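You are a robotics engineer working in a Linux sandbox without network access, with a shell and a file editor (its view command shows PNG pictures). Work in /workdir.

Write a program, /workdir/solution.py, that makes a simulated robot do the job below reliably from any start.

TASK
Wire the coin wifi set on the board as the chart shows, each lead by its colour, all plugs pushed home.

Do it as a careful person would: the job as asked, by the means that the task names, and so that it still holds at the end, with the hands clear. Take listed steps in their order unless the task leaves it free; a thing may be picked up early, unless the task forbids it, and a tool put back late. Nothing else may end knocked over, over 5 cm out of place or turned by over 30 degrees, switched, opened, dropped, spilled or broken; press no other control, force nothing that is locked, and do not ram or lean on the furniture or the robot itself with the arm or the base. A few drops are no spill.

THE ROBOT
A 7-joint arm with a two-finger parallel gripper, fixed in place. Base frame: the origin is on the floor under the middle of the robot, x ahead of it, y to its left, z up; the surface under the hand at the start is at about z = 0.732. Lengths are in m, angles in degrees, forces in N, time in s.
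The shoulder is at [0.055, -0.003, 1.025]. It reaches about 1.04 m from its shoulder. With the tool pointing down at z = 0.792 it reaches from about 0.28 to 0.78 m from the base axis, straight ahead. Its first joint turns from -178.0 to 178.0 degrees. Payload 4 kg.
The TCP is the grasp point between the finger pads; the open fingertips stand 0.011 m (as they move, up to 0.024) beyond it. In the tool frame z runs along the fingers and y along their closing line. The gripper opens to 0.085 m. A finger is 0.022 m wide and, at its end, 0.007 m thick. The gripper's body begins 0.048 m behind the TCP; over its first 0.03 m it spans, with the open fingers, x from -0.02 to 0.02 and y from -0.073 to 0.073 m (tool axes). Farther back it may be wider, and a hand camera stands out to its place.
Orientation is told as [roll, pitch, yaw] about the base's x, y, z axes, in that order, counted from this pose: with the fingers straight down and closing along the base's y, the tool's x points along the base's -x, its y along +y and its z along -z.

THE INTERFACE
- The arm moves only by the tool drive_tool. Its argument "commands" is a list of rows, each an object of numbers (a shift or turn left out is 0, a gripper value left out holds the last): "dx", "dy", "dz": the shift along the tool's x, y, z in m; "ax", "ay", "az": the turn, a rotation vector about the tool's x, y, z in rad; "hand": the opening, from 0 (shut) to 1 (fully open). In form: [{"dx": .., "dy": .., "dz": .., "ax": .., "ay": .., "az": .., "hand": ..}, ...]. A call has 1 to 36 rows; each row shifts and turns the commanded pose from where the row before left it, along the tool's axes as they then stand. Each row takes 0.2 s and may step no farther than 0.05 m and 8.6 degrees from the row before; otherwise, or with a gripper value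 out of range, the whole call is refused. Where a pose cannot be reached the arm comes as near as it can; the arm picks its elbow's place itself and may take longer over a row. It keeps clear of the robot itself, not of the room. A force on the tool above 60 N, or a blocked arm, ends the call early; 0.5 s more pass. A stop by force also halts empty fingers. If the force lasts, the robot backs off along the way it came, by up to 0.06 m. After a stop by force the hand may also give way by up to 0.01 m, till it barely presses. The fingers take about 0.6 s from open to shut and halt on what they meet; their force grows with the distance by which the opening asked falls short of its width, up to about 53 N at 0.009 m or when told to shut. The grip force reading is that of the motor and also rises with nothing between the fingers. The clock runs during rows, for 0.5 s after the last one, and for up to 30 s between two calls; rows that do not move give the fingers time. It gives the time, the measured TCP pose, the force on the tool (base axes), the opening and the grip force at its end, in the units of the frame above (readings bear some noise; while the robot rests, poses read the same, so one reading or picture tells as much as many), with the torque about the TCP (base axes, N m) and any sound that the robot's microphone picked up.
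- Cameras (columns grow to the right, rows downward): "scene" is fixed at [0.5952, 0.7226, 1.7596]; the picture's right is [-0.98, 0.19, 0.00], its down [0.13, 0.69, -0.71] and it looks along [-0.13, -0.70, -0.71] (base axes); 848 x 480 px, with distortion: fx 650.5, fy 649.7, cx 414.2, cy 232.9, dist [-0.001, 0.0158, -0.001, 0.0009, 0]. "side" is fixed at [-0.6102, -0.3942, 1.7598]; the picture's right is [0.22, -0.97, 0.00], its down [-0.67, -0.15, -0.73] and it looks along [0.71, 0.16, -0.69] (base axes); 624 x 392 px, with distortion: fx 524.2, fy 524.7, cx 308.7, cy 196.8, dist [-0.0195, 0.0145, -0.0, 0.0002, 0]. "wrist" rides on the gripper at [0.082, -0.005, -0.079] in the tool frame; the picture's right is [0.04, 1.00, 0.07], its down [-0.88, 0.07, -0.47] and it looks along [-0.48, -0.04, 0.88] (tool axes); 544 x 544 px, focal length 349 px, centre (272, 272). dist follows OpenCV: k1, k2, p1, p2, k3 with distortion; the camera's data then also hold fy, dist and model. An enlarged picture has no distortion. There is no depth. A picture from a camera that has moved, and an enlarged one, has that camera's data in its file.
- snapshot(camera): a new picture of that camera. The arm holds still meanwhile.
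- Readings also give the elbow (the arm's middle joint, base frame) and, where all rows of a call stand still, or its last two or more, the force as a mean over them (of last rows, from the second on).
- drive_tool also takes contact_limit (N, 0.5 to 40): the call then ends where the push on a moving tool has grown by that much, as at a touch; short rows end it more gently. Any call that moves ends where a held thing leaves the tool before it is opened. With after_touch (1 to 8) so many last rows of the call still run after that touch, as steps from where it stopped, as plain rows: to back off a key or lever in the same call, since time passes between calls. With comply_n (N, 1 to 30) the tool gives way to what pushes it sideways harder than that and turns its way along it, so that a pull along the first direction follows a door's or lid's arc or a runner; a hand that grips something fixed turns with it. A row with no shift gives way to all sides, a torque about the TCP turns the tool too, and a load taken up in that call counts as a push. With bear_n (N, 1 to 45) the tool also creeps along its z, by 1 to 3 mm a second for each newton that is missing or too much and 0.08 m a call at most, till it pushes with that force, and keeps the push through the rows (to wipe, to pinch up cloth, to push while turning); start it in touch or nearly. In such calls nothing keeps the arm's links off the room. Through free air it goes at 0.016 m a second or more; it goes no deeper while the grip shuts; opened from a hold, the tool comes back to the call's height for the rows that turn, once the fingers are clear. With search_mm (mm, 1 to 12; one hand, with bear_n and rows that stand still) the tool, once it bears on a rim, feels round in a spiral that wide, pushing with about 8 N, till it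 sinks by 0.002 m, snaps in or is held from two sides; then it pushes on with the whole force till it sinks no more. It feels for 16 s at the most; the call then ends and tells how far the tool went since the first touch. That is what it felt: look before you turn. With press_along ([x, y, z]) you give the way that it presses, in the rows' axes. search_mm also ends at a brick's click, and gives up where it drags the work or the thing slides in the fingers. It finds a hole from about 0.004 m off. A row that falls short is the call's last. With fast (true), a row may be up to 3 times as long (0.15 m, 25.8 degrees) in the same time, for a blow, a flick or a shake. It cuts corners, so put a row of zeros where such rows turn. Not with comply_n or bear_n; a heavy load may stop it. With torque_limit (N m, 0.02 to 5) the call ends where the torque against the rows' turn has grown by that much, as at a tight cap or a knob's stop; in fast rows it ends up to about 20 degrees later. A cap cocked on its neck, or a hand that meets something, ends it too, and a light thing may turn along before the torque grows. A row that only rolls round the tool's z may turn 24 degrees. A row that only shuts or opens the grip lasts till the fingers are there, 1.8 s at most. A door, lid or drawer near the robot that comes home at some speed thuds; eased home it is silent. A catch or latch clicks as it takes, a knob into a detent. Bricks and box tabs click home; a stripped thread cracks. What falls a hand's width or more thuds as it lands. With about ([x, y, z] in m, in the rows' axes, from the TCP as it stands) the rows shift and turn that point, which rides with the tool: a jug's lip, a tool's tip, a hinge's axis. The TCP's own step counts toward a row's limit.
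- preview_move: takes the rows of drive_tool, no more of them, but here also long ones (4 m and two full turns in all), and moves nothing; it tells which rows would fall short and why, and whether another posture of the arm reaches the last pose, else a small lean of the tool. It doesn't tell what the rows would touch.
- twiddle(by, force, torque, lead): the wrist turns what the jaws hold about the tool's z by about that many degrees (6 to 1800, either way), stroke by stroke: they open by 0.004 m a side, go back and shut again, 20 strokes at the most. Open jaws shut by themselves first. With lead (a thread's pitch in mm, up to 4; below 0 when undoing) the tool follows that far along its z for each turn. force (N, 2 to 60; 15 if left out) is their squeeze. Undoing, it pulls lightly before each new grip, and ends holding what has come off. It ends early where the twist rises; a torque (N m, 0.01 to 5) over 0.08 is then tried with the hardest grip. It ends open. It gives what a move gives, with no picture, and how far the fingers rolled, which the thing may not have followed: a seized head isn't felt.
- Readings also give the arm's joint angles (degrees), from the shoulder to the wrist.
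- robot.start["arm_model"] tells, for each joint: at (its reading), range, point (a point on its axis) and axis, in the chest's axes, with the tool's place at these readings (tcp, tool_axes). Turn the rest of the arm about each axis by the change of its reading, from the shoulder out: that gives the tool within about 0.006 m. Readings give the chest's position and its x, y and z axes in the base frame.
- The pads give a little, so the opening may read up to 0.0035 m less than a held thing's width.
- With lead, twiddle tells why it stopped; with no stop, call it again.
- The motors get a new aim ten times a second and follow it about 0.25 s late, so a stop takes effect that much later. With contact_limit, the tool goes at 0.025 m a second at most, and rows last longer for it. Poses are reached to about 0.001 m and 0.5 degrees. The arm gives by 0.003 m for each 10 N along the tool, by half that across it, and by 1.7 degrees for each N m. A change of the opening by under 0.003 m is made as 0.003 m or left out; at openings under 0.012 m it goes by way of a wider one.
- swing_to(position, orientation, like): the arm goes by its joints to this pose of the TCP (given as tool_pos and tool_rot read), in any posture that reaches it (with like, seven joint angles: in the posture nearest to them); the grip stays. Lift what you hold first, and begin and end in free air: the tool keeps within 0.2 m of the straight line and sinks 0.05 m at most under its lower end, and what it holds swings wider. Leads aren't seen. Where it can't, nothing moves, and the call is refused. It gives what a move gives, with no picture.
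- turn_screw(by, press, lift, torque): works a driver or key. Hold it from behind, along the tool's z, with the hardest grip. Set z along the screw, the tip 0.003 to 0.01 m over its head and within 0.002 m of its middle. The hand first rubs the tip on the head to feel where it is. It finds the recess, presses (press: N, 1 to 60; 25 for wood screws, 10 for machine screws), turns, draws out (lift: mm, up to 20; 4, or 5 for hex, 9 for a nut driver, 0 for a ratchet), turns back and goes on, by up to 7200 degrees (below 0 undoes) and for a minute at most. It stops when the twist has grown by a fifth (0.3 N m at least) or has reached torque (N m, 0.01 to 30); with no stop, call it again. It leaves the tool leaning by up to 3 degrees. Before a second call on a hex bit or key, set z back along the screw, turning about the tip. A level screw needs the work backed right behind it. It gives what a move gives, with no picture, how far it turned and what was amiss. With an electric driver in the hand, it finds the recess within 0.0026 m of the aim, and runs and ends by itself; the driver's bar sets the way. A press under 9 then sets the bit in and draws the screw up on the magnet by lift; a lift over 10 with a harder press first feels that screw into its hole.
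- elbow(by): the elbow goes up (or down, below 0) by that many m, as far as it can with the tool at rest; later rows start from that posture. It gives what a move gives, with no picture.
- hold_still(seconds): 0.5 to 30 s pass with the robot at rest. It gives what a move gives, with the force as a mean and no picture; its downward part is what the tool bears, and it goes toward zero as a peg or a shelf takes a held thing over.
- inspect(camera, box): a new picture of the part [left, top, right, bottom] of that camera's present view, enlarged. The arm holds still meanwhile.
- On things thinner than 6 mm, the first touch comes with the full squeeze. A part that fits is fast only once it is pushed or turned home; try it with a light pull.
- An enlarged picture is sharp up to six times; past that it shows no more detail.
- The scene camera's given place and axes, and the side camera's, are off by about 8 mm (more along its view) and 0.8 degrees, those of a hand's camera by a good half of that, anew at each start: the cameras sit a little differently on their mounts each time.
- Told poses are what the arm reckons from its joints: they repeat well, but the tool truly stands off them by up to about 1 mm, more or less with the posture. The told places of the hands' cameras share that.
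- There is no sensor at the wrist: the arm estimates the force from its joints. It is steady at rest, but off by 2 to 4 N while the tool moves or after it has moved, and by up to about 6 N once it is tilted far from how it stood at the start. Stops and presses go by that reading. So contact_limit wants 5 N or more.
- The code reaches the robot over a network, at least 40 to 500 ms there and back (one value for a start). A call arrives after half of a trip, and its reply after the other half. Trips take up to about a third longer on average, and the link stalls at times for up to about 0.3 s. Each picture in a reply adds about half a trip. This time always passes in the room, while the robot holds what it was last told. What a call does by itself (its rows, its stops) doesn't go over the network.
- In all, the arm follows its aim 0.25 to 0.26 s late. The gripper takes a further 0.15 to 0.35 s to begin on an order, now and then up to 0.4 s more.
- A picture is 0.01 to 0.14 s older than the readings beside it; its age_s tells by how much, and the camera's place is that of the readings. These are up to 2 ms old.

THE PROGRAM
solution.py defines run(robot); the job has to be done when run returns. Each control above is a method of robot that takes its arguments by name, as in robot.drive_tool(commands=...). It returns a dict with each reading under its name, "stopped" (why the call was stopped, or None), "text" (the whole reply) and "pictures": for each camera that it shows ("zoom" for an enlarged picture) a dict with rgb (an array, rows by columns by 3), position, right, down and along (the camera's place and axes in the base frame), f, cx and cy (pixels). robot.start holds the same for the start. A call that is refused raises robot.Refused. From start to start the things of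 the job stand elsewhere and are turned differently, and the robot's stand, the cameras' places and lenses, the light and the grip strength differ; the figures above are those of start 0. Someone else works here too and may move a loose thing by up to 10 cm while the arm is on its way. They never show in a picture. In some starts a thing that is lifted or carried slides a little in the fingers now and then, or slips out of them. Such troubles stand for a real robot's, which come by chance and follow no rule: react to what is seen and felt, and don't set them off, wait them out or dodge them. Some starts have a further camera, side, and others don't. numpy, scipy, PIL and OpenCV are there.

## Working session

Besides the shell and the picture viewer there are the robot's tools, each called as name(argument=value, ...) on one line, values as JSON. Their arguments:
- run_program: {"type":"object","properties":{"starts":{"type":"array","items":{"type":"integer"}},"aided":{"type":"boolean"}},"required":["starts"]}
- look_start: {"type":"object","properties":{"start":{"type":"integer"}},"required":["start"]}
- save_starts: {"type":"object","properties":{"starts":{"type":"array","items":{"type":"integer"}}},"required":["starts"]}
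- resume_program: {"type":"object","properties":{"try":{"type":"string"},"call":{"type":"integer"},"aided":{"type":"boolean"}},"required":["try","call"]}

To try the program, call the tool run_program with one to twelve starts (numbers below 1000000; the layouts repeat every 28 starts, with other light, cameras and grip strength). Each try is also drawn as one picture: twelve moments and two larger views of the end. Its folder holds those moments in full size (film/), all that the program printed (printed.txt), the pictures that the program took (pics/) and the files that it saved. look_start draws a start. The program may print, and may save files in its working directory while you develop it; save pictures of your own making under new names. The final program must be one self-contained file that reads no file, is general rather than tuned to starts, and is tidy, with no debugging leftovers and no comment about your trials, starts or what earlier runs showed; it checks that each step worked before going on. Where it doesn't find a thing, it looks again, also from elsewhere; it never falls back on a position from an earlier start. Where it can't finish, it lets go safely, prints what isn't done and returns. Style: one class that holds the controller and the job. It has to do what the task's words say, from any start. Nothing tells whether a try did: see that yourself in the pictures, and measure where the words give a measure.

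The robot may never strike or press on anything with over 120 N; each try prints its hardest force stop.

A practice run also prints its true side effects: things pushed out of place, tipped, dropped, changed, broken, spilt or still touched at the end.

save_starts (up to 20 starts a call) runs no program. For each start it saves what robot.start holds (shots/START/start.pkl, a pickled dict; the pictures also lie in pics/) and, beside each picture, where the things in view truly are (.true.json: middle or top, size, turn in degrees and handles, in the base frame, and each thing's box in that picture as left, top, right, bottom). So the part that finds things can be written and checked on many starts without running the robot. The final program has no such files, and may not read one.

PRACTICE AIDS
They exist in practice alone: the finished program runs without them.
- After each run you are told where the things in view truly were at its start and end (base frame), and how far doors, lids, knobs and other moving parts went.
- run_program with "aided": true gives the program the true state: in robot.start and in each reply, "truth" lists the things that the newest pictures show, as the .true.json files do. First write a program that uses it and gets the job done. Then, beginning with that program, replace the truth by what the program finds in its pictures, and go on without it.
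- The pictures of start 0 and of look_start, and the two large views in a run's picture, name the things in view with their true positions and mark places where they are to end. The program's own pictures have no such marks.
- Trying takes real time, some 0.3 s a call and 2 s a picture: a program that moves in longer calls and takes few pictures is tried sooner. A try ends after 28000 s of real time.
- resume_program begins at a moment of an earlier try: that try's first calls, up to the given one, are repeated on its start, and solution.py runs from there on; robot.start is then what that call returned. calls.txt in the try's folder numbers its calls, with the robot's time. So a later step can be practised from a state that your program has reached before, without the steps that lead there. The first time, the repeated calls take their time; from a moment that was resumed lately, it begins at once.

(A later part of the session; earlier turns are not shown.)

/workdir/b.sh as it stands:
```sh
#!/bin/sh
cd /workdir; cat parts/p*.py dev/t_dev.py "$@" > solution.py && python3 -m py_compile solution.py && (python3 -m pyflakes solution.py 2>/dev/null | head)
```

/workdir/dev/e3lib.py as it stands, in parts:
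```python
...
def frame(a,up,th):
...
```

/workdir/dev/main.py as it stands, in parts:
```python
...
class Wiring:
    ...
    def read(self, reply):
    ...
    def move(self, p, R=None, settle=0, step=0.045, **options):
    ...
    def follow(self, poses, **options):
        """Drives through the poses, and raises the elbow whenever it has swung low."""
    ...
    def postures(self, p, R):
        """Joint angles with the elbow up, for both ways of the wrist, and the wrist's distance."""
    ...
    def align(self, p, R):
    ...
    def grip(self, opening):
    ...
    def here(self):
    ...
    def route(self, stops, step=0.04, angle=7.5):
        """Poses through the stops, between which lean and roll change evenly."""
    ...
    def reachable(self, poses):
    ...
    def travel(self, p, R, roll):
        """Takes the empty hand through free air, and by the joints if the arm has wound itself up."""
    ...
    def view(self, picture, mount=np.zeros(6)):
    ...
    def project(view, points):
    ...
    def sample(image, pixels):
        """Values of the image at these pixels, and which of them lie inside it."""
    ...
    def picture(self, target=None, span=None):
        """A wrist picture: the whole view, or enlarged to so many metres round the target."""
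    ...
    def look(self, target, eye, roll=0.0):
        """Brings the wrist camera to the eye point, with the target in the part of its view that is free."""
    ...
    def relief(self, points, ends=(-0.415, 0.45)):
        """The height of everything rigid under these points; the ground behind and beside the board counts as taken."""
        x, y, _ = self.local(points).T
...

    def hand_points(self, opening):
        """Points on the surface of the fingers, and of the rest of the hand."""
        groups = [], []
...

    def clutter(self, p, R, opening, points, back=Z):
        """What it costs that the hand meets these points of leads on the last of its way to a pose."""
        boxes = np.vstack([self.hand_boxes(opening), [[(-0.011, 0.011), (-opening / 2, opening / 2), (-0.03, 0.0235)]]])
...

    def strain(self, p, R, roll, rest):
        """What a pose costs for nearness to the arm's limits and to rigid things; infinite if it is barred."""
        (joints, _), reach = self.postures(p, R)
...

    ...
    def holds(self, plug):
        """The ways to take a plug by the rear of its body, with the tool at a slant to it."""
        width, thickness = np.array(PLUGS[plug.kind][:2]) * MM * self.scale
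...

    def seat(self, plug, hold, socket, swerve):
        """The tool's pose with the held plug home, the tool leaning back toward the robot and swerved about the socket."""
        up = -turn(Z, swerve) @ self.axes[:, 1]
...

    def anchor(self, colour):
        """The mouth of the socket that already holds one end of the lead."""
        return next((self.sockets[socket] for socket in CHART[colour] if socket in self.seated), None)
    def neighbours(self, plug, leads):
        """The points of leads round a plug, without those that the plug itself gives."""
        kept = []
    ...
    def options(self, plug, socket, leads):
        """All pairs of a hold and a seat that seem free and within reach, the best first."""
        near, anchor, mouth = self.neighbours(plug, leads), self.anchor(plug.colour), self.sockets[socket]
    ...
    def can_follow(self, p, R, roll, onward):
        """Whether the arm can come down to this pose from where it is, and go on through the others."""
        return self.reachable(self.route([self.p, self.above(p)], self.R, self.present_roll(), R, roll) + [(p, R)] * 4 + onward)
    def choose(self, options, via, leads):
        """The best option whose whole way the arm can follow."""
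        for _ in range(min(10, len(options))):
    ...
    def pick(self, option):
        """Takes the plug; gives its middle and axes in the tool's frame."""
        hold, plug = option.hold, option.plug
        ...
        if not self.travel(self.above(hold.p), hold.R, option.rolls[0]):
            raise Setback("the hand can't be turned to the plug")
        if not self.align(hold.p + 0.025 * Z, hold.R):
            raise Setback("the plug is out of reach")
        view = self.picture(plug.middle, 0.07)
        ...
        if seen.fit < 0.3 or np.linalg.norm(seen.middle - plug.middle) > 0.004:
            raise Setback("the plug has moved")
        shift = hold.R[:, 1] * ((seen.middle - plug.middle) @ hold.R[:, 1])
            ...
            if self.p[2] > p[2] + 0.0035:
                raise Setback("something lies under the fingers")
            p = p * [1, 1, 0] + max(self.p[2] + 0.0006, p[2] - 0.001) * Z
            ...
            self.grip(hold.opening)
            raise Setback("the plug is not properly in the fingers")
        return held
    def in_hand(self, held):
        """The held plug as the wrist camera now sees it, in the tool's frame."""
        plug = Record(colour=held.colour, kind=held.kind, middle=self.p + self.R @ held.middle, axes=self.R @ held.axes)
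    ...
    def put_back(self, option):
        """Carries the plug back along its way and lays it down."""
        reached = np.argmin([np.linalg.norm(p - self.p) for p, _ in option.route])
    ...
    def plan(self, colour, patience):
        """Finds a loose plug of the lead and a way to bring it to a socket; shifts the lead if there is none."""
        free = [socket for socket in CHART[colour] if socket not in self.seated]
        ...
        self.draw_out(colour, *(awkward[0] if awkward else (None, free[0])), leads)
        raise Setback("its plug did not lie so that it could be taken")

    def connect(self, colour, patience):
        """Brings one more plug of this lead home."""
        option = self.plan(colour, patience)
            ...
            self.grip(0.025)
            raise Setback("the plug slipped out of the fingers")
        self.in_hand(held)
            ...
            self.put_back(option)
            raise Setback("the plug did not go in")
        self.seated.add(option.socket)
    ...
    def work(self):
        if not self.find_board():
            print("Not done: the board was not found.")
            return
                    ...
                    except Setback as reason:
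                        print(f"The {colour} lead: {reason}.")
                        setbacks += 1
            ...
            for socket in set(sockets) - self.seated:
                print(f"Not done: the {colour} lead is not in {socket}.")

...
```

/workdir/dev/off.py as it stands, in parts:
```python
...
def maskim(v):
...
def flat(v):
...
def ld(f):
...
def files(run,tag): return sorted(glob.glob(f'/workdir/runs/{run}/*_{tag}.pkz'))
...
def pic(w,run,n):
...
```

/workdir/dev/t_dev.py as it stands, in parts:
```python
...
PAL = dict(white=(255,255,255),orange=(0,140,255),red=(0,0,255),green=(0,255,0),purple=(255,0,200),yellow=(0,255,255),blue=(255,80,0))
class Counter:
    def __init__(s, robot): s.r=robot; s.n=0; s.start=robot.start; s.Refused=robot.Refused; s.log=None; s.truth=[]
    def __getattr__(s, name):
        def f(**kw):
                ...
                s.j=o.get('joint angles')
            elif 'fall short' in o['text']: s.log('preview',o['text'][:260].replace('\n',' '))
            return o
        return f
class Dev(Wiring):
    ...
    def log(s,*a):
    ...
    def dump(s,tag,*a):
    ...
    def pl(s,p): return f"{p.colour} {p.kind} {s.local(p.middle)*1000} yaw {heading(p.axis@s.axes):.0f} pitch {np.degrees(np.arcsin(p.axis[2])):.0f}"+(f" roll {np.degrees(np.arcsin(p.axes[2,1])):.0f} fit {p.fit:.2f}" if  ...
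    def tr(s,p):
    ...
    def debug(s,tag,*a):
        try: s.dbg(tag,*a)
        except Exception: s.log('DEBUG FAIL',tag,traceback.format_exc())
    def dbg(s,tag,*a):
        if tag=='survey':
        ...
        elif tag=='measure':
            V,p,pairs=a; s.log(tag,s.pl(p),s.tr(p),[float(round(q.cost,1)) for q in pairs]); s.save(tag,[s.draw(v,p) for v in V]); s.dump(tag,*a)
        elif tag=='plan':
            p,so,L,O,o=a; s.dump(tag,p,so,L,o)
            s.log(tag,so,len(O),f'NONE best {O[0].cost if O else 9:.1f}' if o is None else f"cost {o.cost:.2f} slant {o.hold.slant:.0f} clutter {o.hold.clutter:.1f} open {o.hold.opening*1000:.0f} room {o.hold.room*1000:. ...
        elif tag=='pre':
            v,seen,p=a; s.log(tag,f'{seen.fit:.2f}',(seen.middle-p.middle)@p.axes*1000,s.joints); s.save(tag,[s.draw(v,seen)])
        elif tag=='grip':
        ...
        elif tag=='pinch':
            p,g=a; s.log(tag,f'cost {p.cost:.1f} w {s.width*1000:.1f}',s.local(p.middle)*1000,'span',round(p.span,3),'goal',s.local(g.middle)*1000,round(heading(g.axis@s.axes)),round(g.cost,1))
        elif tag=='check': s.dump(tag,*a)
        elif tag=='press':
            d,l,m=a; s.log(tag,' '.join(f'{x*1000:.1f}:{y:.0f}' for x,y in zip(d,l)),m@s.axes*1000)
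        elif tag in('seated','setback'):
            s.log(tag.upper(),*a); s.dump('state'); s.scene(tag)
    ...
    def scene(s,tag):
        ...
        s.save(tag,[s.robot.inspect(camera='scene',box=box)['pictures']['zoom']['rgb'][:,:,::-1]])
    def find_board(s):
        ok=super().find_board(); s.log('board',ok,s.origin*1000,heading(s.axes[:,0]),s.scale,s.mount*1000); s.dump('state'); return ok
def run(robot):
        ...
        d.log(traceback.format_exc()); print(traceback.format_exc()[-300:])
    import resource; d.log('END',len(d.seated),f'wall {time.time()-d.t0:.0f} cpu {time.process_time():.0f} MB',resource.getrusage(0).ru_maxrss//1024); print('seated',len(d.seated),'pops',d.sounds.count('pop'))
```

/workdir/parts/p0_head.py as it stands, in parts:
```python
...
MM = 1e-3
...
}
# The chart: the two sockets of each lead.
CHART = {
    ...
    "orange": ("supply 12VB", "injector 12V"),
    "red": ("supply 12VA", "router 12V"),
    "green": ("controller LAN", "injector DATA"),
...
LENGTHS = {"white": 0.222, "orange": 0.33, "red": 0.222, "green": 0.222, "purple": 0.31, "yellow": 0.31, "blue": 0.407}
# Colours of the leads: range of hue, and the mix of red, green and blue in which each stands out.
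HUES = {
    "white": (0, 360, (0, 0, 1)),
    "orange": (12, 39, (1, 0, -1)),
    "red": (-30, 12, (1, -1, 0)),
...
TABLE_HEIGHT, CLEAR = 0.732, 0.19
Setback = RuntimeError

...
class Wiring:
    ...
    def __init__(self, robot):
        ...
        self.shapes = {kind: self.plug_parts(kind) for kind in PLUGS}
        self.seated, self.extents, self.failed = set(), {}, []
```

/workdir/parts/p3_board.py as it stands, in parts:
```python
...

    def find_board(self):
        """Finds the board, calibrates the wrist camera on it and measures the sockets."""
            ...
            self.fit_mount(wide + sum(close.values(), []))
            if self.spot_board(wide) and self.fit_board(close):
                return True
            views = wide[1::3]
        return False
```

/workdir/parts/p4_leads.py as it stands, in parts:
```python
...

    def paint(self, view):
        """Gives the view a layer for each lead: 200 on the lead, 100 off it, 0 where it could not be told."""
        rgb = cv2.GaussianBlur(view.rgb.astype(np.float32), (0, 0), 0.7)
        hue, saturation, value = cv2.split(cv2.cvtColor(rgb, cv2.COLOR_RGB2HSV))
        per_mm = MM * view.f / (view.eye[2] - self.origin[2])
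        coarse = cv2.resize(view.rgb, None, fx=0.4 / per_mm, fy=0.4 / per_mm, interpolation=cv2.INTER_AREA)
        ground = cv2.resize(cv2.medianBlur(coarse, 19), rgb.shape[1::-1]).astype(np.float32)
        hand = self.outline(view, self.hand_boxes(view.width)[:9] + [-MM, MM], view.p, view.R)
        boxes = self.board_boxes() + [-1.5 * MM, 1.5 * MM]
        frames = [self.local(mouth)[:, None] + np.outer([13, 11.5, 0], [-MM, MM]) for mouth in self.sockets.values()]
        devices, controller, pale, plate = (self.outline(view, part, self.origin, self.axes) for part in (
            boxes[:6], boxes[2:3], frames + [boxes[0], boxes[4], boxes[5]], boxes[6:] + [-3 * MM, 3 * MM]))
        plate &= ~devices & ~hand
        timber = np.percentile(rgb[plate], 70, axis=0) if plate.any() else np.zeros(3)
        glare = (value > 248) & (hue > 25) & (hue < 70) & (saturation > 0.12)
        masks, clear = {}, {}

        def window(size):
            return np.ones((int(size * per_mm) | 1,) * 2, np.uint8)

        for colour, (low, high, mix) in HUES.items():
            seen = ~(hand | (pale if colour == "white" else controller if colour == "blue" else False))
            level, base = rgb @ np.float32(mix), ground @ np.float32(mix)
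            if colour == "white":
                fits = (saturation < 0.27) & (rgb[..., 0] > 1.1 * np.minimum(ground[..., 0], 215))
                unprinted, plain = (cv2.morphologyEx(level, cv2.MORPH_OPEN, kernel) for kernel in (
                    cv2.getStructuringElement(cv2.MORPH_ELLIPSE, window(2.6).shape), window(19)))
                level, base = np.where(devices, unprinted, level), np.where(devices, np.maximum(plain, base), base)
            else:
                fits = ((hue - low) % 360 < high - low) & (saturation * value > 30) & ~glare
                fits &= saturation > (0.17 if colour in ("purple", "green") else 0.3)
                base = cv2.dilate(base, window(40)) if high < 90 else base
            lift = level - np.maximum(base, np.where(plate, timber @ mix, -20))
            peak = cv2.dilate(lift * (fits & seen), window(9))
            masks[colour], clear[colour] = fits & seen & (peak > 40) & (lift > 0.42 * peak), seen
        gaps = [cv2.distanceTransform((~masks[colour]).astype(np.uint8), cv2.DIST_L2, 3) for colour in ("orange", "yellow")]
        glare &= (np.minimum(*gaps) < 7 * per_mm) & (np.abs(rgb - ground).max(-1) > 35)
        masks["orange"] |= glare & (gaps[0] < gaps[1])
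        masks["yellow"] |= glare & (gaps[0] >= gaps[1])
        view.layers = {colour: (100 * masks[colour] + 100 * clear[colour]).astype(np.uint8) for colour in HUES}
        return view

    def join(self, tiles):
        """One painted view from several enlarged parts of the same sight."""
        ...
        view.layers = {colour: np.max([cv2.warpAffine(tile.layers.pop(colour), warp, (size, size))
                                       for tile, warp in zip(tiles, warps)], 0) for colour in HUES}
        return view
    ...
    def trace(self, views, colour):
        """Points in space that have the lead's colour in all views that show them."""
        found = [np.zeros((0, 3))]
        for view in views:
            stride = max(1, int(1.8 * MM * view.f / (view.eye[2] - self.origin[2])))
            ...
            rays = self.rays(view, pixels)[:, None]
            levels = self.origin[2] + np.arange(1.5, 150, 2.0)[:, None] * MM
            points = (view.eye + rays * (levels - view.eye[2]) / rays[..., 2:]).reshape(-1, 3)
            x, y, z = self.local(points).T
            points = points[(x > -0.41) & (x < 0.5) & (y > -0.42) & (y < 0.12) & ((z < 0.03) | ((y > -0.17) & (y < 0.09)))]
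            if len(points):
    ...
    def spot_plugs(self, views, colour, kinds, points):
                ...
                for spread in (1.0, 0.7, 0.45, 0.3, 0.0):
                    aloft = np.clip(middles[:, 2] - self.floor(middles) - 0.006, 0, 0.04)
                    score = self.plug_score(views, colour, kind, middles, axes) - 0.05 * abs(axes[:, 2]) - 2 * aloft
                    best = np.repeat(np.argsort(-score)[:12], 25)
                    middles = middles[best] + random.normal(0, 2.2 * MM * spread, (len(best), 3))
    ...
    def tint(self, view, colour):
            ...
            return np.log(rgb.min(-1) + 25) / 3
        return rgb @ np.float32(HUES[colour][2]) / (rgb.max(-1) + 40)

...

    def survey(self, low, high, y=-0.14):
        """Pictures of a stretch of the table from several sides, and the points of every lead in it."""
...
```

```bash
cd /workdir && python3 - <<'E'
f='parts/p3_board.py'; s=open(f).read()
s=s.replace('''    def find_board(self):''','''    def lettering(self, name, views):
        """The points of a device's top that bear pale print."""
        (x0, x1), (y0, y1), (_, top) = self.board_boxes()[list(DEVICES).index(name)]
        grid = np.array([self.place(x, y, top) for x in np.arange(x0, x1, MM) for y in np.arange(y0, y1, MM)])
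        level = np.median([self.sample(view.rgb, self.project(view, grid))[0].min(-1) for view in views], 0)
        return grid[level > np.median(level) + 25]

    def find_board(self):''')
s=s.replace('''self.fit_board(close):
                return True''','''self.fit_board(close):
                self.labels = np.vstack([self.lettering(name, close[name]) for name in ("supply", "controller", "injector")])
                return True''')
open(f,'w').write(s)
f='parts/p0_head.py'; s=open(f).read()
s=s.replace('''    "white": (0, 360, (0, 0, 1)),\n''','')
s=s.replace('''# Colours of the leads: range of hue, and the mix of red, green and blue in which each stands out.''','''# The coloured leads: range of hue, least saturation, and the mix of red, green and blue in which each stands out.''')
for c,v in dict(orange=.3,red=.3,green=.17,purple=.17,yellow=.3,blue=.42).items():
    import re
    s=re.sub(r'("%s": \(-?\d+, \d+), \('%c, r'\1, %s, ('%v, s)
s=s.replace('"red": ("supply 12VA", "router 12V")','"red": ("router 12V", "supply 12VA")')
s=s.replace("# The chart: the two sockets of each lead.","# The chart: the two sockets of each lead, in the order of work. Back rows and crowded sockets come first.")
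open(f,'w').write(s)
f='parts/p4_leads.py'; s=open(f).read()
a=s.index('    def paint(self'); b=s.index('    def join(self')
s=s[:a]+'''    def paint(self, view):
        """Gives the view a layer for each lead: 200 on the lead, 100 off it, 0 where it could not be told."""
        rgb = cv2.GaussianBlur(view.rgb.astype(np.float32), (0, 0), 0.7)
        hue, saturation, value = cv2.split(cv2.cvtColor(rgb, cv2.COLOR_RGB2HSV))
        per_mm = MM * view.f / (view.eye[2] - self.origin[2])
        coarse = cv2.resize(view.rgb, None, fx=0.4 / per_mm, fy=0.4 / per_mm, interpolation=cv2.INTER_AREA)
        ground = cv2.resize(cv2.medianBlur(coarse, 19), rgb.shape[1::-1]).astype(np.float32)
        hand = self.outline(view, self.hand_boxes(view.width)[:9] + [-MM, MM], view.p, view.R)
        boxes = self.board_boxes() + [-1.5 * MM, 1.5 * MM]
        frames = [self.local(mouth)[:, None] + np.outer([13, 11.5, 0], [-MM, MM]) for mouth in self.sockets.values()]
        devices, controller, pale, plate = (self.outline(view, part, self.origin, self.axes) for part in (
            boxes[:6], boxes[2:3], frames + [boxes[0], boxes[4], boxes[5]], boxes[6:] + [-3 * MM, 3 * MM]))
        plate &= ~devices & ~hand
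        timber = np.percentile(rgb[plate], 70, axis=0) if plate.any() else np.zeros(3)
        glare = (value > 248) & (hue > 25) & (hue < 70) & (saturation > 0.12)

        def widen(image, size):
            return cv2.dilate(image, np.ones((int(size * per_mm) | 1,) * 2, np.uint8))

        def stands_out(fits, level, base, on_plate):
            lift = level - np.maximum(base, np.where(plate, on_plate, -20))
            peak = widen(lift * fits, 9)
            return fits & (peak > 40) & (lift > 0.42 * peak)

        masks, clear = {}, {colour: ~hand for colour in CHART}
        printed = np.histogram2d(*self.project(view, self.labels).T[::-1], [np.arange(n + 1) - 0.5 for n in hue.shape])[0]
        pale |= (widen(printed, 3.5) > 0) | (~devices & (ground.min(-1) > np.maximum(0.84 * ground.max(-1), 130)))
        clear["white"] &= ~pale
        clear["blue"] &= ~controller
        fits = clear["white"] & (saturation < 0.27) & (rgb[..., 0] > 1.1 * np.minimum(ground[..., 0], 215))
        masks["white"] = stands_out(fits, rgb.min(-1), ground.min(-1), timber.min())
        for colour, (low, high, vivid, mix) in HUES.items():
            fits = clear[colour] & ((hue - low) % 360 < high - low) & (saturation > vivid) & (saturation * value > 30) & ~glare
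            masks[colour] = stands_out(fits, rgb @ np.float32(mix), widen(ground @ np.float32(mix), 40 * (high < 90)), timber @ mix)
        gaps = [cv2.distanceTransform((~masks[colour]).astype(np.uint8), cv2.DIST_L2, 3) for colour in ("orange", "yellow")]
        glare &= (np.minimum(*gaps) < 7 * per_mm) & (np.abs(rgb - ground).max(-1) > 35)
        masks["orange"] |= glare & (gaps[0] < gaps[1])
        masks["yellow"] |= glare & (gaps[0] >= gaps[1])
        view.layers = {colour: (100 * masks[colour] + 100 * clear[colour]).astype(np.uint8) for colour in CHART}
        return view

'''+s[b:]
s=s.replace("for tile, warp in zip(tiles, warps)], 0) for colour in HUES}","for tile, warp in zip(tiles, warps)], 0) for colour in CHART}")
open(f,'w').write(s)
E
cat >> dev/off.py <<'E'
_lab={}
def labels(w,run):
    if run not in _lab:
        ns=sorted(int(os.path.basename(f).split('_')[0]) for f in glob.glob(f'/workdir/runs/{run}/pics/0[0-6]?_zoom.png'))[:18]
        V=[pic(w,run,n) for n in ns]; names=list(DEVICES)
        close={names[2*k+j]:V[6*k+j:6*k+6:2] for k in range(3) for j in range(2)}
        _lab[run]=np.vstack([w.lettering(n,close[n]) for n in names[1:4]])
    w.labels=_lab[run]
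def repaint(w,V): return [w.join([w.paint(t) for t in v.tiles]) if hasattr(v,'tiles') else w.paint(v) for v in V]
E
grep -n "HUES" -A8 parts/p0_head.py | head -12; for r in 12 20 4 15; do grep "survey.*white" runs/009_start$r/log.txt | cut -c1-110 | sed -n '2,3p' | sed "s/^/$r: /"; done; cat dev/o_sv.py
```

```text
55:HUES = {
56-    "orange": (12, 39, 0.3, (1, 0, -1)),
57-    "red": (-30, 12, 0.3, (1, -1, 0)),
58-    "green": (85, 175, 0.17, (-1, 1, 0)),
59-    "purple": (245, 315, 0.17, (0, -1, 1)),
60-    "yellow": (39, 80, 0.3, (0, 1, -1)),
61-    "blue": (185, 245, 0.42, (-1, 0, 1)),
62-}
63-# Plugs (mm): width, thickness and edge radius of the body, then width, thickness and length of the tip.
12: 127 t140 survey 3 white usb-c [ -42.3 -276.1    5.4] yaw -79 pitch -68 score 0.81
12: 164 t193 survey 3 white usb-c [  22.  -162.9    6. ] yaw -55 pitch -80 score 0.83
20: 169 t301 survey 3 white usb-a [ 63.9 -84.8   7.4] yaw -15 pitch -23 score 0.98 | white usb-c [ 343.5 -116.    
20: 232 t381 survey 3 white usb-c [ -37.7 -149.8    5.7] yaw -103 pitch -89 score 0.81
4: 125 t137 survey 3 white usb-c [ 15.  -80.3  11.9] yaw -49 pitch -42 score 0.95
4: 207 t316 survey 3 white usb-c [ 277.3 -120.5    5. ] yaw 4 pitch -57 score 0.83
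15: 158 t283 survey 3 white usb-a [ 39.7 -86.8   4.5] yaw 165 pitch 0 score 1.00 | white usb-c [295.8 -98.2   7.4]
15: 209 t361 survey 3 white usb-a [ 12.4 -76.3  18.9] yaw -133 pitch -43 score 0.94
from off import *
ims=[]
for a in sys.argv[1:]:
    r,n=a.split(':'); f=[f for f in files(r,'survey') if int(f.split('/')[-1][:4])>=int(n)][0]; w,(V,L,P)=ld(f); print(f)
    ims.append(np.hstack([cv2.resize(flat(v),(520,520),interpolation=cv2.INTER_AREA) for v in V[:3]]))
cv2.imwrite('/workdir/pics/a.png',np.vstack(ims))
```

```bash
cd /workdir && sed -i 's/np.float32(HUES\[colour\]\[2\])/np.float32(HUES[colour][3])/' parts/p4_leads.py && cat > dev/o_wh.py <<'E'
from off import *
ims=[]
for a in sys.argv[1:]:
    r,n=a.split(':'); f=[f for f in files(r,'survey') if int(f.split('/')[-1][:4])>=int(n)][0]; w,(V,L,P)=ld(f)
    if not hasattr(w,'labels'): labels(w,r)
    V=repaint(w,V); pts=w.trace(V,'white'); Q=w.spot_plugs(V,'white',['usb-a','usb-c'],pts)
    print(a,len(L['white']),len(pts),[(p.kind,(w.local(p.middle)*1000).round().tolist(),round(p.score,2),round(p.axis[2],1)) for p in Q[:3]])
    ims.append(np.hstack([cv2.resize(x[:700],(480,386),interpolation=cv2.INTER_AREA) for x in [flat(V[1])]+[maskim(v) for v in V[:3]]]))
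cv2.imwrite('/workdir/pics/a.png',np.vstack(ims))
E
python3 dev/o_wh.py 009_start12:127 009_start20:232 009_start4:207 | sed 's/np.float64//g'
```

```text
009_start12:127 4162 2717 [('usb-c', [169.0, -114.0, 8.0], (0.8), (-0.8)), ('usb-c', [-42.0, -276.0, 6.0], (0.8), (-0.9)), ('usb-c', [23.0, -164.0, 7.0], (0.8), (-0.9))]
009_start20:232 4006 2546 [('usb-c', [-83.0, -254.0, 3.0], (0.8), (-1.0)), ('usb-c', [-38.0, -150.0, 5.0], (0.77), (-1.0)), ('usb-c', [-64.0, -31.0, 20.0], (0.65), (0.1))]
009_start4:207 2388 1706 [('usb-c', [-58.0, -85.0, 4.0], (0.78), (-1.0)), ('usb-c', [277.0, -121.0, 5.0], (0.76), (-0.8)), ('usb-c', [297.0, -190.0, 12.0], (0.73), (0.7))]
```

View /workdir/pics/a.png

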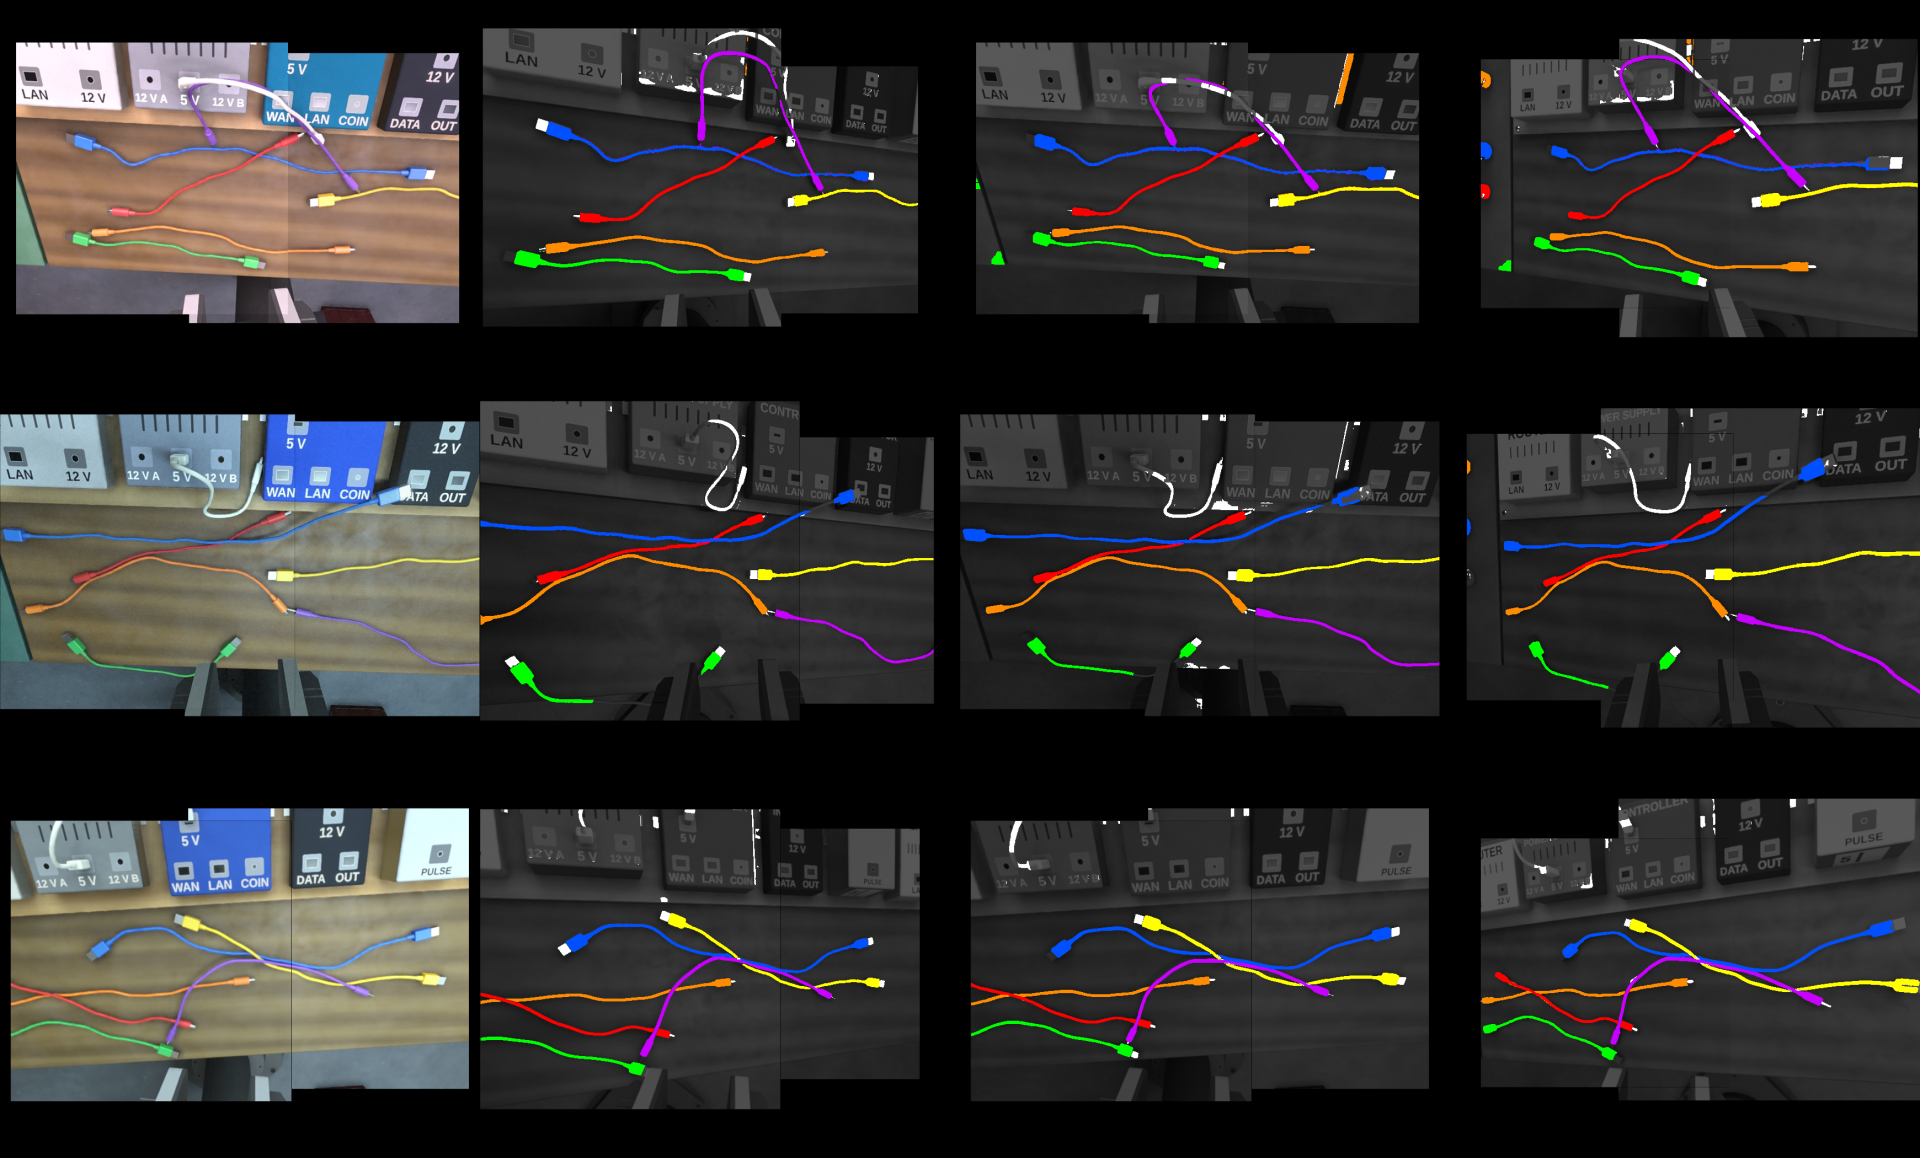

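```bash
cd /workdir && python3 - <<'E'
f='parts/p4_leads.py'; s=open(f).read()
s=s.replace('''        found = [np.zeros((0, 3))]
        for view in views:''','''        found, loose = [np.zeros((0, 3))], self.anchor(colour) is None
        ceiling = ([-0.17, -0.1], [0.03, 0.09]) if loose else ([-0.28, -0.14, 0.07, 0.16], [0.035, 0.18, 0.18, 0.08])
        for view in views:''')
s=s.replace('''np.arange(1.5, 150, 2.0)[:, None] * MM''','''np.arange(1.5 * MM, max(ceiling[1]), 2 * MM)[:, None]''')
s=s.replace('''(y > -0.42) & (y < 0.12) & ((z < 0.03) | ((y > -0.17) & (y < 0.09)))]''','''(y > -0.42) & (y < 0.16) & (z < np.interp(y, *ceiling))]''')
s=s.replace('''                    aloft = np.clip(middles[:, 2] - self.floor(middles) - 0.006, 0, 0.04)
                    score = self.plug_score(views, colour, kind, middles, axes) - 0.05 * abs(axes[:, 2]) - 2 * aloft
''','''                    aloft = middles[:, 2] - self.floor(middles) - 0.017 * abs(axes[:, 2])
                    score = self.plug_score(views, colour, kind, middles, axes) - 0.05 * abs(axes[:, 2])
                    score -= np.interp(aloft, (-0.02, 0, 0.006, 0.046), (0.8, 0, 0, 0.08))
''')
a=s.index('    def survey(self')
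s=s[:a]+'''    def survey(self, low, high, y):
        """Pictures of a stretch of the table from several sides, and the points of every lead in it."""
        stops = np.linspace(low - 0.15, high + 0.15, 3 + 2 * int((high - low) / 0.3))
        if abs(self.local(self.p)[0] - stops[-1]) < abs(self.local(self.p)[0] - stops[0]):
            stops = stops[::-1]
        views = []
        for k, stop in enumerate(stops):
            x = np.clip(stop, min(low + 0.12, (low + high) / 2), max(high - 0.12, (low + high) / 2))
            target = self.place(x, y, 0)
            eye = self.place(np.clip(stop, x - 0.15, x + 0.15), min(y + 0.15, 0.08) - 0.18 * (k % 2 == 0), 0.42)
            self.look(target, eye, 0.7 * (heading(self.axes[:, 1]) - heading(target - self.shoulder)))
            views.append(self.join([self.paint(self.picture(self.place(x + side, y, 0), 0.38)) for side in (-0.12, 0.12)]))
        return views, {colour: self.trace(views, colour) for colour in CHART}

    def close_views(self, middle, axis):
        """Enlarged pictures, from three sides, of a plug or a stretch of cable."""
        across = unit(np.cross(Z, axis))
        along = np.cross(across, Z) * np.copysign(1, np.cross(across, Z) @ (self.place(0, -0.2, 0) - middle))
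        across *= np.copysign(1, across @ (self.p - middle))
        views = []
        for side in (0.11 * across - 0.02 * along, 0.09 * along, -0.11 * across - 0.02 * along):
            self.look(middle, middle + side + 0.3 * Z)
            views.append(self.paint(self.picture(middle, 0.11)))
        return views

    def refresh(self, leads, views, middle):
        """Replaces the leads' points round a place by those that close views of it give."""
        for colour, points in leads.items():
            close = self.thin(self.trace(views, colour))
            leads[colour] = np.vstack([points[np.linalg.norm(points - middle, axis=1) > 0.04],
                                       close[np.linalg.norm(close - middle, axis=1) <= 0.04]])

    def stands_in(self, views, colour, socket):
        """Whether the pictures show a plug of this colour standing home in the socket."""
        home = Record(colour=colour, kind=SOCKETS[socket][2], middle=self.sockets[socket] + BODY * self.scale / 2 * Z,
                      axes=np.stack([-Z, self.axes[:, 0], -self.axes[:, 1]], 1))
        gain, least = (3, 0.19) if colour == "white" else (1, 0.12)
        seen = self.snap_outline(views, [gain * self.tint(view, colour) for view in views], home, (3, 2, 1.2, 0.8, 0.8),
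                                 np.array([2, 1, 1, 0.02, 0.02, 0.02]))
        self.debug("stands", socket, seen, home)
        return seen.fit > least and np.linalg.norm(seen.middle - home.middle) < 0.003
'''
open(f,'w').write(s)
E
cat > parts/p5_plan.py <<'E'

    # ------------------------------------------------------------------ planning

    def relief(self, points, ends=(-0.415, 0.45)):
        """The height of everything rigid under these points; the ground behind and beside the board counts as taken."""
        x, y, _ = self.local(points).T
        beside = np.maximum(np.clip(3 * (y - 0.085), 0, 0.3), 0.11 * ((x < ends[0]) | (x > ends[1])))
        height = np.maximum(self.floor(points), self.origin[2] + beside)
        for socket in self.seated:
            near = np.linalg.norm(points[:, :2] - self.sockets[socket][:2], axis=1) < 0.013
            height[near] = self.sockets[socket][2] + BODY + BOOT + 0.005
        return height

    def hand_points(self, opening):
        """Points on the surface of the fingers, and of the rest of the hand."""
        groups = [], []
        for box in self.hand_boxes(opening):
            finger = box[2, 1] > 0
            lines = [np.linspace(low, high, 2 + int((high - low) / (0.008 if finger else 0.02))) for low, high in box]
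            grid = np.array(list(itertools.product(*lines)))
            groups[not finger].append(grid[(grid[..., None] == box).any((1, 2))])
        return [np.vstack(group) for group in groups]

    def clutter(self, p, R, opening, points, back=Z):
        """What it costs that the hand meets these points of leads on the last of its way to a pose."""
        boxes = np.vstack([self.hand_boxes(opening), [[(-0.011, 0.011), (-opening / 2, opening / 2), (-0.03, 0.0235)]]])
        boxes += np.outer([1.5, 0, 1.5], [-MM, MM])
        inside = np.zeros((len(points), len(boxes)), bool)
        for rise in (0, 0.01, 0.025):
            local = ((points - p - rise * back) @ R)[:, None]
            inside |= ((local > boxes[..., 0]) & (local < boxes[..., 1])).all(-1)
        fingers = boxes[:, 2, 1] > 0
        return 4 * np.tanh(inside[:, fingers].any(1).sum() / 20) + min(1, inside[:, ~fingers].any(1).sum() / 200)

    def strain(self, p, R, roll, rest):
        """What a pose costs for nearness to the arm's limits and to rigid things; infinite if it is barred."""
        (joints, _), reach = self.postures(p, R)
        points = p + rest @ R.T
        room = (points[:, 2] - self.relief(points)).min()
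        if not 0.255 < reach < 0.728 or joints[5] > 118 or room < 0.004:
            return np.inf
        excess = np.array([(0.32 - reach) / 0.05, (reach - 0.69) / 0.04, (joints[5] - 100) / 18, (0.016 - room) / 0.015,
                           (abs(roll) - 120) / 90])
        return (np.maximum(excess, 0) ** 2).sum()

    def rolls(self, p, R):
        roll = self.roll(p, R)[1]
        return [value for value in (roll, roll - 360 * np.sign(roll)) if abs(value) < 200]

    def above(self, p):
        return np.r_[p[:2], max(self.origin[2] + CLEAR, p[2] + 0.05)]

    def repeat(self, p, R):
        """What it costs that grips like this one have failed."""
        return sum(0.5 + (np.abs(R - R0).max() < 0.2) for p0, R0 in self.tried if np.linalg.norm(p - p0) < 0.02)

    def girth(self, plug, line):
        """The size of a plug's body along a line across it."""
        width, thickness, radius = np.array(PLUGS[plug.kind][:3]) * MM * self.scale
        return abs(line @ plug.axes[:, 1:]) @ [width - 2 * radius, thickness - 2 * radius] + 2 * radius

    def holds(self, plug):
        """The ways to take a plug by the rear of its body, with the tool at a slant to it."""
        axis, level = plug.axis, unit(np.cross(Z, plug.axis))
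        lines = [plug.axes[:, 1], plug.axes[:, 2]] + [turn(axis, angle) @ level for angle in range(-75, 91, 15)]
        for k, line in enumerate(lines):
            if abs(line[2]) > 0.7 or any(abs(line @ other) > (0.9 if plug.kind in ROUND else 0.98) for other in lines[:2 if k > 1 else 0]):
                continue
            skew = 0.0 if plug.kind in ROUND else np.degrees(np.arccos(min(1, abs(line @ plug.axes[:, 1]))))
            cost = np.interp(skew, (0, 15, 50, 55, 76, 90), (0, 0.7, 0.7, 1.5, 1.5, 0)) + line[2] ** 2
            for side, slant, way in itertools.product((1, -1), np.radians(np.arange(30, 76, 5)), (1, -1)):
                up = side * np.cross(axis, line)
                z, ahead = axis * np.cos(slant) - up * np.sin(slant), axis * np.sin(slant) + up * np.cos(slant)
                if z[2] < -0.45:
                    heel = plug.middle + axis * (BODY * self.scale / 2 - 0.003 - 0.022 * np.sin(slant))
                    heel -= up * (self.girth(plug, up) / 2 - MM)
                    R = np.stack([np.cross(way * line, z), way * line, z], 1)
                    yield Record(p=heel + 0.011 * ahead - 0.0235 * z, R=R, up=up, gap=self.girth(plug, line),
                                 back=unit(Z - line * line[2]) if abs(axis[2]) < 0.6 else -z,
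                                 cost=cost + ((np.degrees(slant) - 45) / 35) ** 2 + 0.6 * (R[:, 0] @ axis > 0))

    def swerves(self, plug, hold):
        """The bearings, from the front, at which the hand can stand to the socket while the plug fits it."""
        if plug.kind in ROUND:
            return range(-50, 51, 25)
        angle = -np.degrees(np.arctan2(plug.axes[:, 1] @ hold.up, plug.axes[:, 1] @ np.cross(plug.axis, hold.up)))
        return [value for value in (angle - 180, angle, angle + 180) if abs(value) <= 100]

    def seat(self, plug, hold, socket, swerve):
        """The tool's pose with the held plug home, the tool leaning back toward the robot and swerved about the socket."""
        up = -turn(Z, swerve) @ self.axes[:, 1]
        change = np.stack([-Z, up, np.cross(-Z, up)], 1) @ np.stack([plug.axis, hold.up, np.cross(plug.axis, hold.up)])
        return self.sockets[socket] + BODY * self.scale / 2 * Z + change @ (hold.p - plug.middle), change @ hold.R

    def anchor(self, colour):
        """The mouth of the socket that already holds one end of the lead."""
        return next((self.sockets[socket] for socket in CHART[colour] if socket in self.seated), None)

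    def neighbours(self, plug, leads):
        """The points of leads round a plug, without those that the plug itself gives."""
        kept = []
        for colour, points in leads.items():
            own, offsets = colour == plug.colour, points - plug.middle
            spine = np.linspace(-0.036 if own else -0.012, 0.024, 16)[:, None] * plug.axis
            apart = np.linalg.norm((offsets[:, None] - spine) * [1, 1, 0.3], axis=-1).min(1)
            least = 0.014 if own else PLUGS[plug.kind][0] * MM / 2 + (2 * MM if colour == "white" else -MM)
            reach = np.where(points[:, 2] > self.origin[2] + 0.02, 0.2, 0.05)
            kept.append(points[(apart > least) & (np.linalg.norm(offsets, axis=1) < reach)])
        return np.vstack(kept)

    def burden(self, plug, leads):
        """What it costs that other leads cross the cable close behind a plug, where they would ride on it."""
        others = np.vstack([points for colour, points in leads.items() if colour != plug.colour])
        own = leads[plug.colour][(leads[plug.colour] - plug.middle) @ plug.axis < 0]
        crossed = own[cKDTree(others[:, :2]).query_ball_point(own[:, :2], 0.007, return_length=True) > 3]
        return 2 * (1 - np.linalg.norm(crossed - plug.middle, axis=1).min(initial=0.09) / 0.09)

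    def tail_places(self, colour, socket, swerve):
        """Where the lead's other end can be laid, beside the hand's way to the socket; the better place first."""
        (x, y, _), reach, places = self.local(self.sockets[socket]), LENGTHS[colour] - 0.02, []
        onward = sum(self.local(self.sockets[other])[0] - x for other in CHART[colour])
        for side in (1, -1):
            angle = np.radians(max(35, (55 if reach < 0.25 else 45) + side * swerve))
            u, v = x + side * reach * np.sin(angle), max(-0.23, y - reach * np.cos(angle))
            cost = 0.4 * (side * onward < 0) + 10 * max(0, abs(u) - 0.35) + 20 * max(0, v + 0.12)
            places.append(Record(side=side, x=np.clip(u, -0.35, 0.35), y=min(v, -0.12), cost=cost))
        return sorted(places, key=lambda place: place.cost)

    def options(self, plug, socket, leads):
        """All pairs of a hold and a seat that seem free and within reach, the best first."""
        near, anchor, mouth = self.neighbours(plug, leads), self.anchor(plug.colour), self.sockets[socket]
        others = np.vstack([points for colour, points in leads.items() if colour != plug.colour])
        others = others[(others[:, 2] > self.origin[2] + 0.02) & (np.linalg.norm(others - mouth, axis=1) < 0.16)]
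        rest, fingers, found = self.hand_points(0.025)[1], self.hand_points(0.0)[0], []
        for hold in sorted(self.holds(plug), key=lambda hold: hold.cost):
            bound = min([7] + [option.cost for option in found]) + 1.5
            starts = [(self.strain(hold.p, hold.R, roll, rest), roll) for roll in self.rolls(hold.p, hold.R)]
            if hold.cost + starts[0][0] > bound:
                continue
            openings = []
            for margin, cost in ((0.009, 0.0), (0.005, 0.3)):
                spread = (hold.gap + margin) / 2 * Y
                tips = hold.p + np.vstack([fingers[fingers[:, 1] >= 0] + spread, fingers[fingers[:, 1] <= 0] - spread]) @ hold.R.T
                room = (tips[:, 2] - self.relief(tips, (-1, 1))).min()
                if room > -2.5 * MM:
                    cost += self.clutter(hold.p, hold.R, hold.gap + margin, near, hold.back) + max(0, -MM - room) / MM
                    openings.append((cost, hold.gap + margin, room))
            hold.clutter, hold.opening, hold.room = min(openings, default=(np.inf, 0, 0))
            for swerve in self.swerves(plug, hold):
                p, R = self.seat(plug, hold, socket, swerve)
                shared = hold.cost + hold.clutter + self.repeat(hold.p, hold.R) + (swerve / 100) ** 2
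                if anchor is None:
                    shared += self.tail_places(plug.colour, socket, swerve)[0].cost
                else:
                    shared += (3 * max(0, unit(R[:2, 2]) @ unit((mouth - anchor)[:2]) - 0.3)) ** 2
                if shared > bound:
                    continue
                shared += 0.3 * self.clutter(p, R, hold.gap, others, -R[:, 2])
                for (start, roll0), roll1 in itertools.product(starts, self.rolls(p, R)):
                    cost = shared + start + self.strain(p, R, roll1, rest) + ((roll1 - roll0) / 260) ** 2
                    if cost < bound:
                        found.append(Record(plug=plug, socket=socket, hold=hold, p=p, R=R, rolls=(roll0, roll1), swerve=swerve, cost=cost))
        return sorted(found, key=lambda option: option.cost)

    def effort(self, plug, socket, leads):
        return min([8] + [option.cost for option in self.options(plug, socket, leads)])

    def eased(self, p, R, roll):
        """A stop in free air, with the tool leaned as far as needed for the wrist to be in easy reach."""
        outward = unit((p - self.shoulder) * [1, 1, 0])
        for _ in range(25):
            (joints, _), reach = self.postures(p, R)
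            if 0.31 < reach < 0.69 and joints[5] < 105:
                break
            R = turn(unit(np.cross(Z + (outward if reach <= 0.31 else -outward), R[:, 2])), 4) @ R
        return self.stop(p, R, roll)

    def first_ways(self, option, hover, leads):
        """Stops that hang a lead clear of the others, lay its tail aside and bring the plug in low from the front."""
        hold, plug, (roll0, roll1) = option.hold, option.plug, option.rolls
        length, start = LENGTHS[plug.colour], self.local(plug.middle)[0]
        middle = np.clip(np.median(np.r_[self.local(leads[plug.colour])[:, 0], start]), start - length / 2, start + length / 2)
        raised = turn(unit(np.cross(plug.axis, Z)), 15) @ hold.R
        hang = self.eased(self.place(np.clip(middle, -0.3, 0.3), -0.18, min(length + 0.06, 0.39)), raised, roll0)
        entry = hover - 0.06 * self.axes[:, 1], option.R, roll1
        for tail in self.tail_places(plug.colour, option.socket, option.swerve):
            twist = 70 * tail.side + option.swerve
            lay = self.eased(self.place(tail.x - 0.07 * tail.side, tail.y - 0.02, min(length + 0.01, 0.39)),
                             turn(Z, -twist) @ self.upright(option.R), roll1 - twist)
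            if tail.cost < 1.5:
                yield [hang, lay, entry]
                yield [self.eased(hang[0], self.upright(hold.R, 0.6), roll0), lay, entry]
        yield [self.eased(hover - 0.14 * self.axes[:, 1] + 0.04 * Z, self.upright(option.R, 0.5), roll1), entry]

    def second_ways(self, option, hover):
        """Stops that bring a lead's second plug round the front and down from above, so that the slack falls behind."""
        colour, mouth, roll = option.plug.colour, self.sockets[option.socket], option.rolls[1]
        span = np.linalg.norm(mouth - self.anchor(colour))
        rise = np.sqrt(np.clip((LENGTHS[colour] - 0.07 - 0.02 * len(self.tried)) ** 2 - span ** 2, 0.02 ** 2, 0.13 ** 2))
        for share in (0.6, 0.2):
            R = self.upright(option.R, share)
            over = hover + (R @ option.R.T - np.eye(3)) @ (option.p - mouth) + rise * Z
            yield [self.eased(self.place(self.local(mouth)[0], -0.13, 0.06 + 0.4 * rise), R, roll), self.eased(over, R, roll)]

    def cleared(self, poses, points):
        """The poses, lifted smoothly wherever these points of the tool would come near something rigid."""
        lifts = np.array([max(0, (self.relief(q) - q[:, 2]).max() + 0.005) for q in (p + points @ R.T for p, R in poses)])
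        apart = abs(np.subtract.outer(np.arange(len(poses)), np.arange(len(poses))))
        return [(p + lift * Z, R) for (p, R), lift in zip(poses, (lifts - 0.012 * np.maximum(apart - 1, 0)).max(1))]

    def can_follow(self, p, R, roll, onward):
        """Whether the arm can come down to this pose from where it is, and go on through the others."""
        return self.reachable(self.route([self.here(), (self.above(p), R, roll)]) + [(p, R)] * 5 + onward)

    def choose(self, options, leads):
        """The best option whose whole way the arm can follow."""
        for _ in range(min(8, len(options))):
            option = min(options, key=lambda option: option.cost)
            hold, plug, length = option.hold, option.plug, PLUGS[option.plug.kind][5] * MM
            tip = (plug.middle + (BODY / 2 + length) * self.scale * plug.axis - hold.p) @ hold.R
            points = np.vstack(self.hand_points(hold.gap + 0.006) + [tip + 0.008 * np.array([X, Y, -X, -Y]) @ option.R])
            lift, hover = (hold.p + 0.03 * hold.back, hold.R, option.rolls[0]), option.p + (length + 0.008) * Z
            for stops in self.first_ways(option, hover, leads) if self.anchor(plug.colour) is None else self.second_ways(option, hover):
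                poses = self.route([lift] + stops + [(hover, option.R, option.rolls[1])], 0.02, 7)
                option.route = self.cleared([lift[:2]] + poses, points) + [(hover, option.R)]
                if self.can_follow(hold.p, hold.R, option.rolls[0], option.route + [(option.p - 0.004 * Z, option.R)]):
                    return option
            options = [other for other in options if other is not option]
            for other in options:
                other.cost += 0.6 * (np.abs(np.subtract(other.rolls, option.rolls)).max() < 35)
        return None

    def free_places(self, colour, socket, leads):
        """Where a loose plug of this lead would lie well to be taken to the socket; the best place first."""
        anchor, places = self.anchor(colour), []
        for angle in (-65, -45, -22, 0, 22, 45, 65):
            axis = -turn(Z, angle) @ self.axes[:, 1]
            if anchor is None:
                middle = self.place(0.7 * self.local(self.sockets[socket])[0] + angle / 400, -0.13, 0) + 0.07 * axis
            else:
                x, y, z = self.local(anchor)
                middle = self.place(x, y, 0) + axis * min(LENGTHS[colour] - 0.01 - z, (0.21 + y) / np.cos(np.radians(angle)))
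            plug = self.laid_flat(Record(colour=colour, kind=SOCKETS[socket][2], middle=middle, axis=axis))
            x, y, _ = self.local(middle)
            plug.cost = self.effort(plug, socket, {**leads, colour: np.zeros((0, 3))}) + 20 * max(0, y + 0.14) + 40 * max(0, abs(x) - 0.33)
            plug.cost += sum(np.linalg.norm(middle - spot) < 0.04 for spot in self.shunned)
            places.append(plug)
        return sorted(places, key=lambda plug: plug.cost)

    def stretches(self, colour, plug, own):
        """Places to take a lead by: near its loose plug if that is known, else far from its fixed end."""
        anchor, tree = self.anchor(colour), cKDTree(own)
        if plug:
            axis = unit(plug.axis * [1, 1, 0])
            yield Record(middle=plug.middle, axis=axis, span=0, cost=0.3, size=self.girth(plug, np.cross(Z, axis)))
            yield Record(middle=plug.middle - 0.026 * plug.axis, axis=axis, span=0.026, cost=0.2, size=0.005)
        for seed in own[np.unique(np.round(own / 0.012), axis=0, return_index=True)[1]]:
            middle = own[tree.query_ball_point(seed, 0.008)].mean(0)
            stretch = own[tree.query_ball_point(middle, 0.016), :2] - middle[:2]
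            spread, directions = np.linalg.eigh(stretch.T @ stretch / len(stretch))
            onward = plug.middle - middle if plug else middle - (np.median(own, 0) if anchor is None else anchor)
            span = np.linalg.norm(onward)
            if spread[0] < 0.003 ** 2 and spread[1] > 0.006 ** 2 and 0.03 < span < LENGTHS[colour]:
                yield Record(middle=middle, axis=np.r_[directions[:, 1], 0] * np.copysign(1, directions[:, 1] @ onward[:2]), size=CABLE,
                             span=span, cost=abs(span - 0.035) / 0.03 if plug else (LENGTHS[colour] - span) / 0.05)

    def pinches(self, colour, plug, leads):
        """Ways to take a lead from above in order to shift it, the best first."""
        found = []
        for part in sorted(self.stretches(colour, plug, leads[colour]), key=lambda part: part.cost)[:30]:
            opening = part.size + 0.011
            fingers, rest = self.hand_points(opening)
            near = self.neighbours(Record(colour=colour, kind="jack", middle=part.middle, axis=part.axis), leads)
            for way, (lean, tilt) in itertools.product((1, -1), ((0, 0), (-25, 0), (25, 0), (0, -20), (0, 20))):
                line = way * turn(part.axis, tilt) @ np.cross(Z, part.axis)
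                z = turn(line, lean) @ turn(part.axis, tilt) @ -Z
                p, R = part.middle - 0.012 * z, np.stack([np.cross(line, z), line, z], 1)
                tips = p + fingers @ R.T
                lift = max(0, (self.relief(tips) - tips[:, 2]).max())
                if lift < 0.0125:
                    p, roll = p + lift * Z, self.roll(p, R)[1]
                    cost = part.cost + abs(lean + tilt) / 40 + self.strain(p, R, roll, rest) + self.clutter(p, R, opening, near)
                    found.append(Record(cost=cost + (roll / 200) ** 2 + self.repeat(p, R), part=part, p=p, R=R, roll=roll, opening=opening))
        return sorted((pinch for pinch in found if np.isfinite(pinch.cost)), key=lambda pinch: pinch.cost)

    def shift_way(self, pinch, goal, anchor, known):
        """Poses that lay a pinched lead so that its loose plug comes near the goal."""
        part = pinch.part
        end = goal.middle - goal.axis * (min(part.span, 0.06) if known else 0.03)
        if anchor is not None:
            reach = LENGTHS[goal.colour] - 0.03 - part.span if known else part.span + 0.02
            end -= goal.axis * max(0, np.linalg.norm((end - anchor)[:2]) - max(reach, 0.07))
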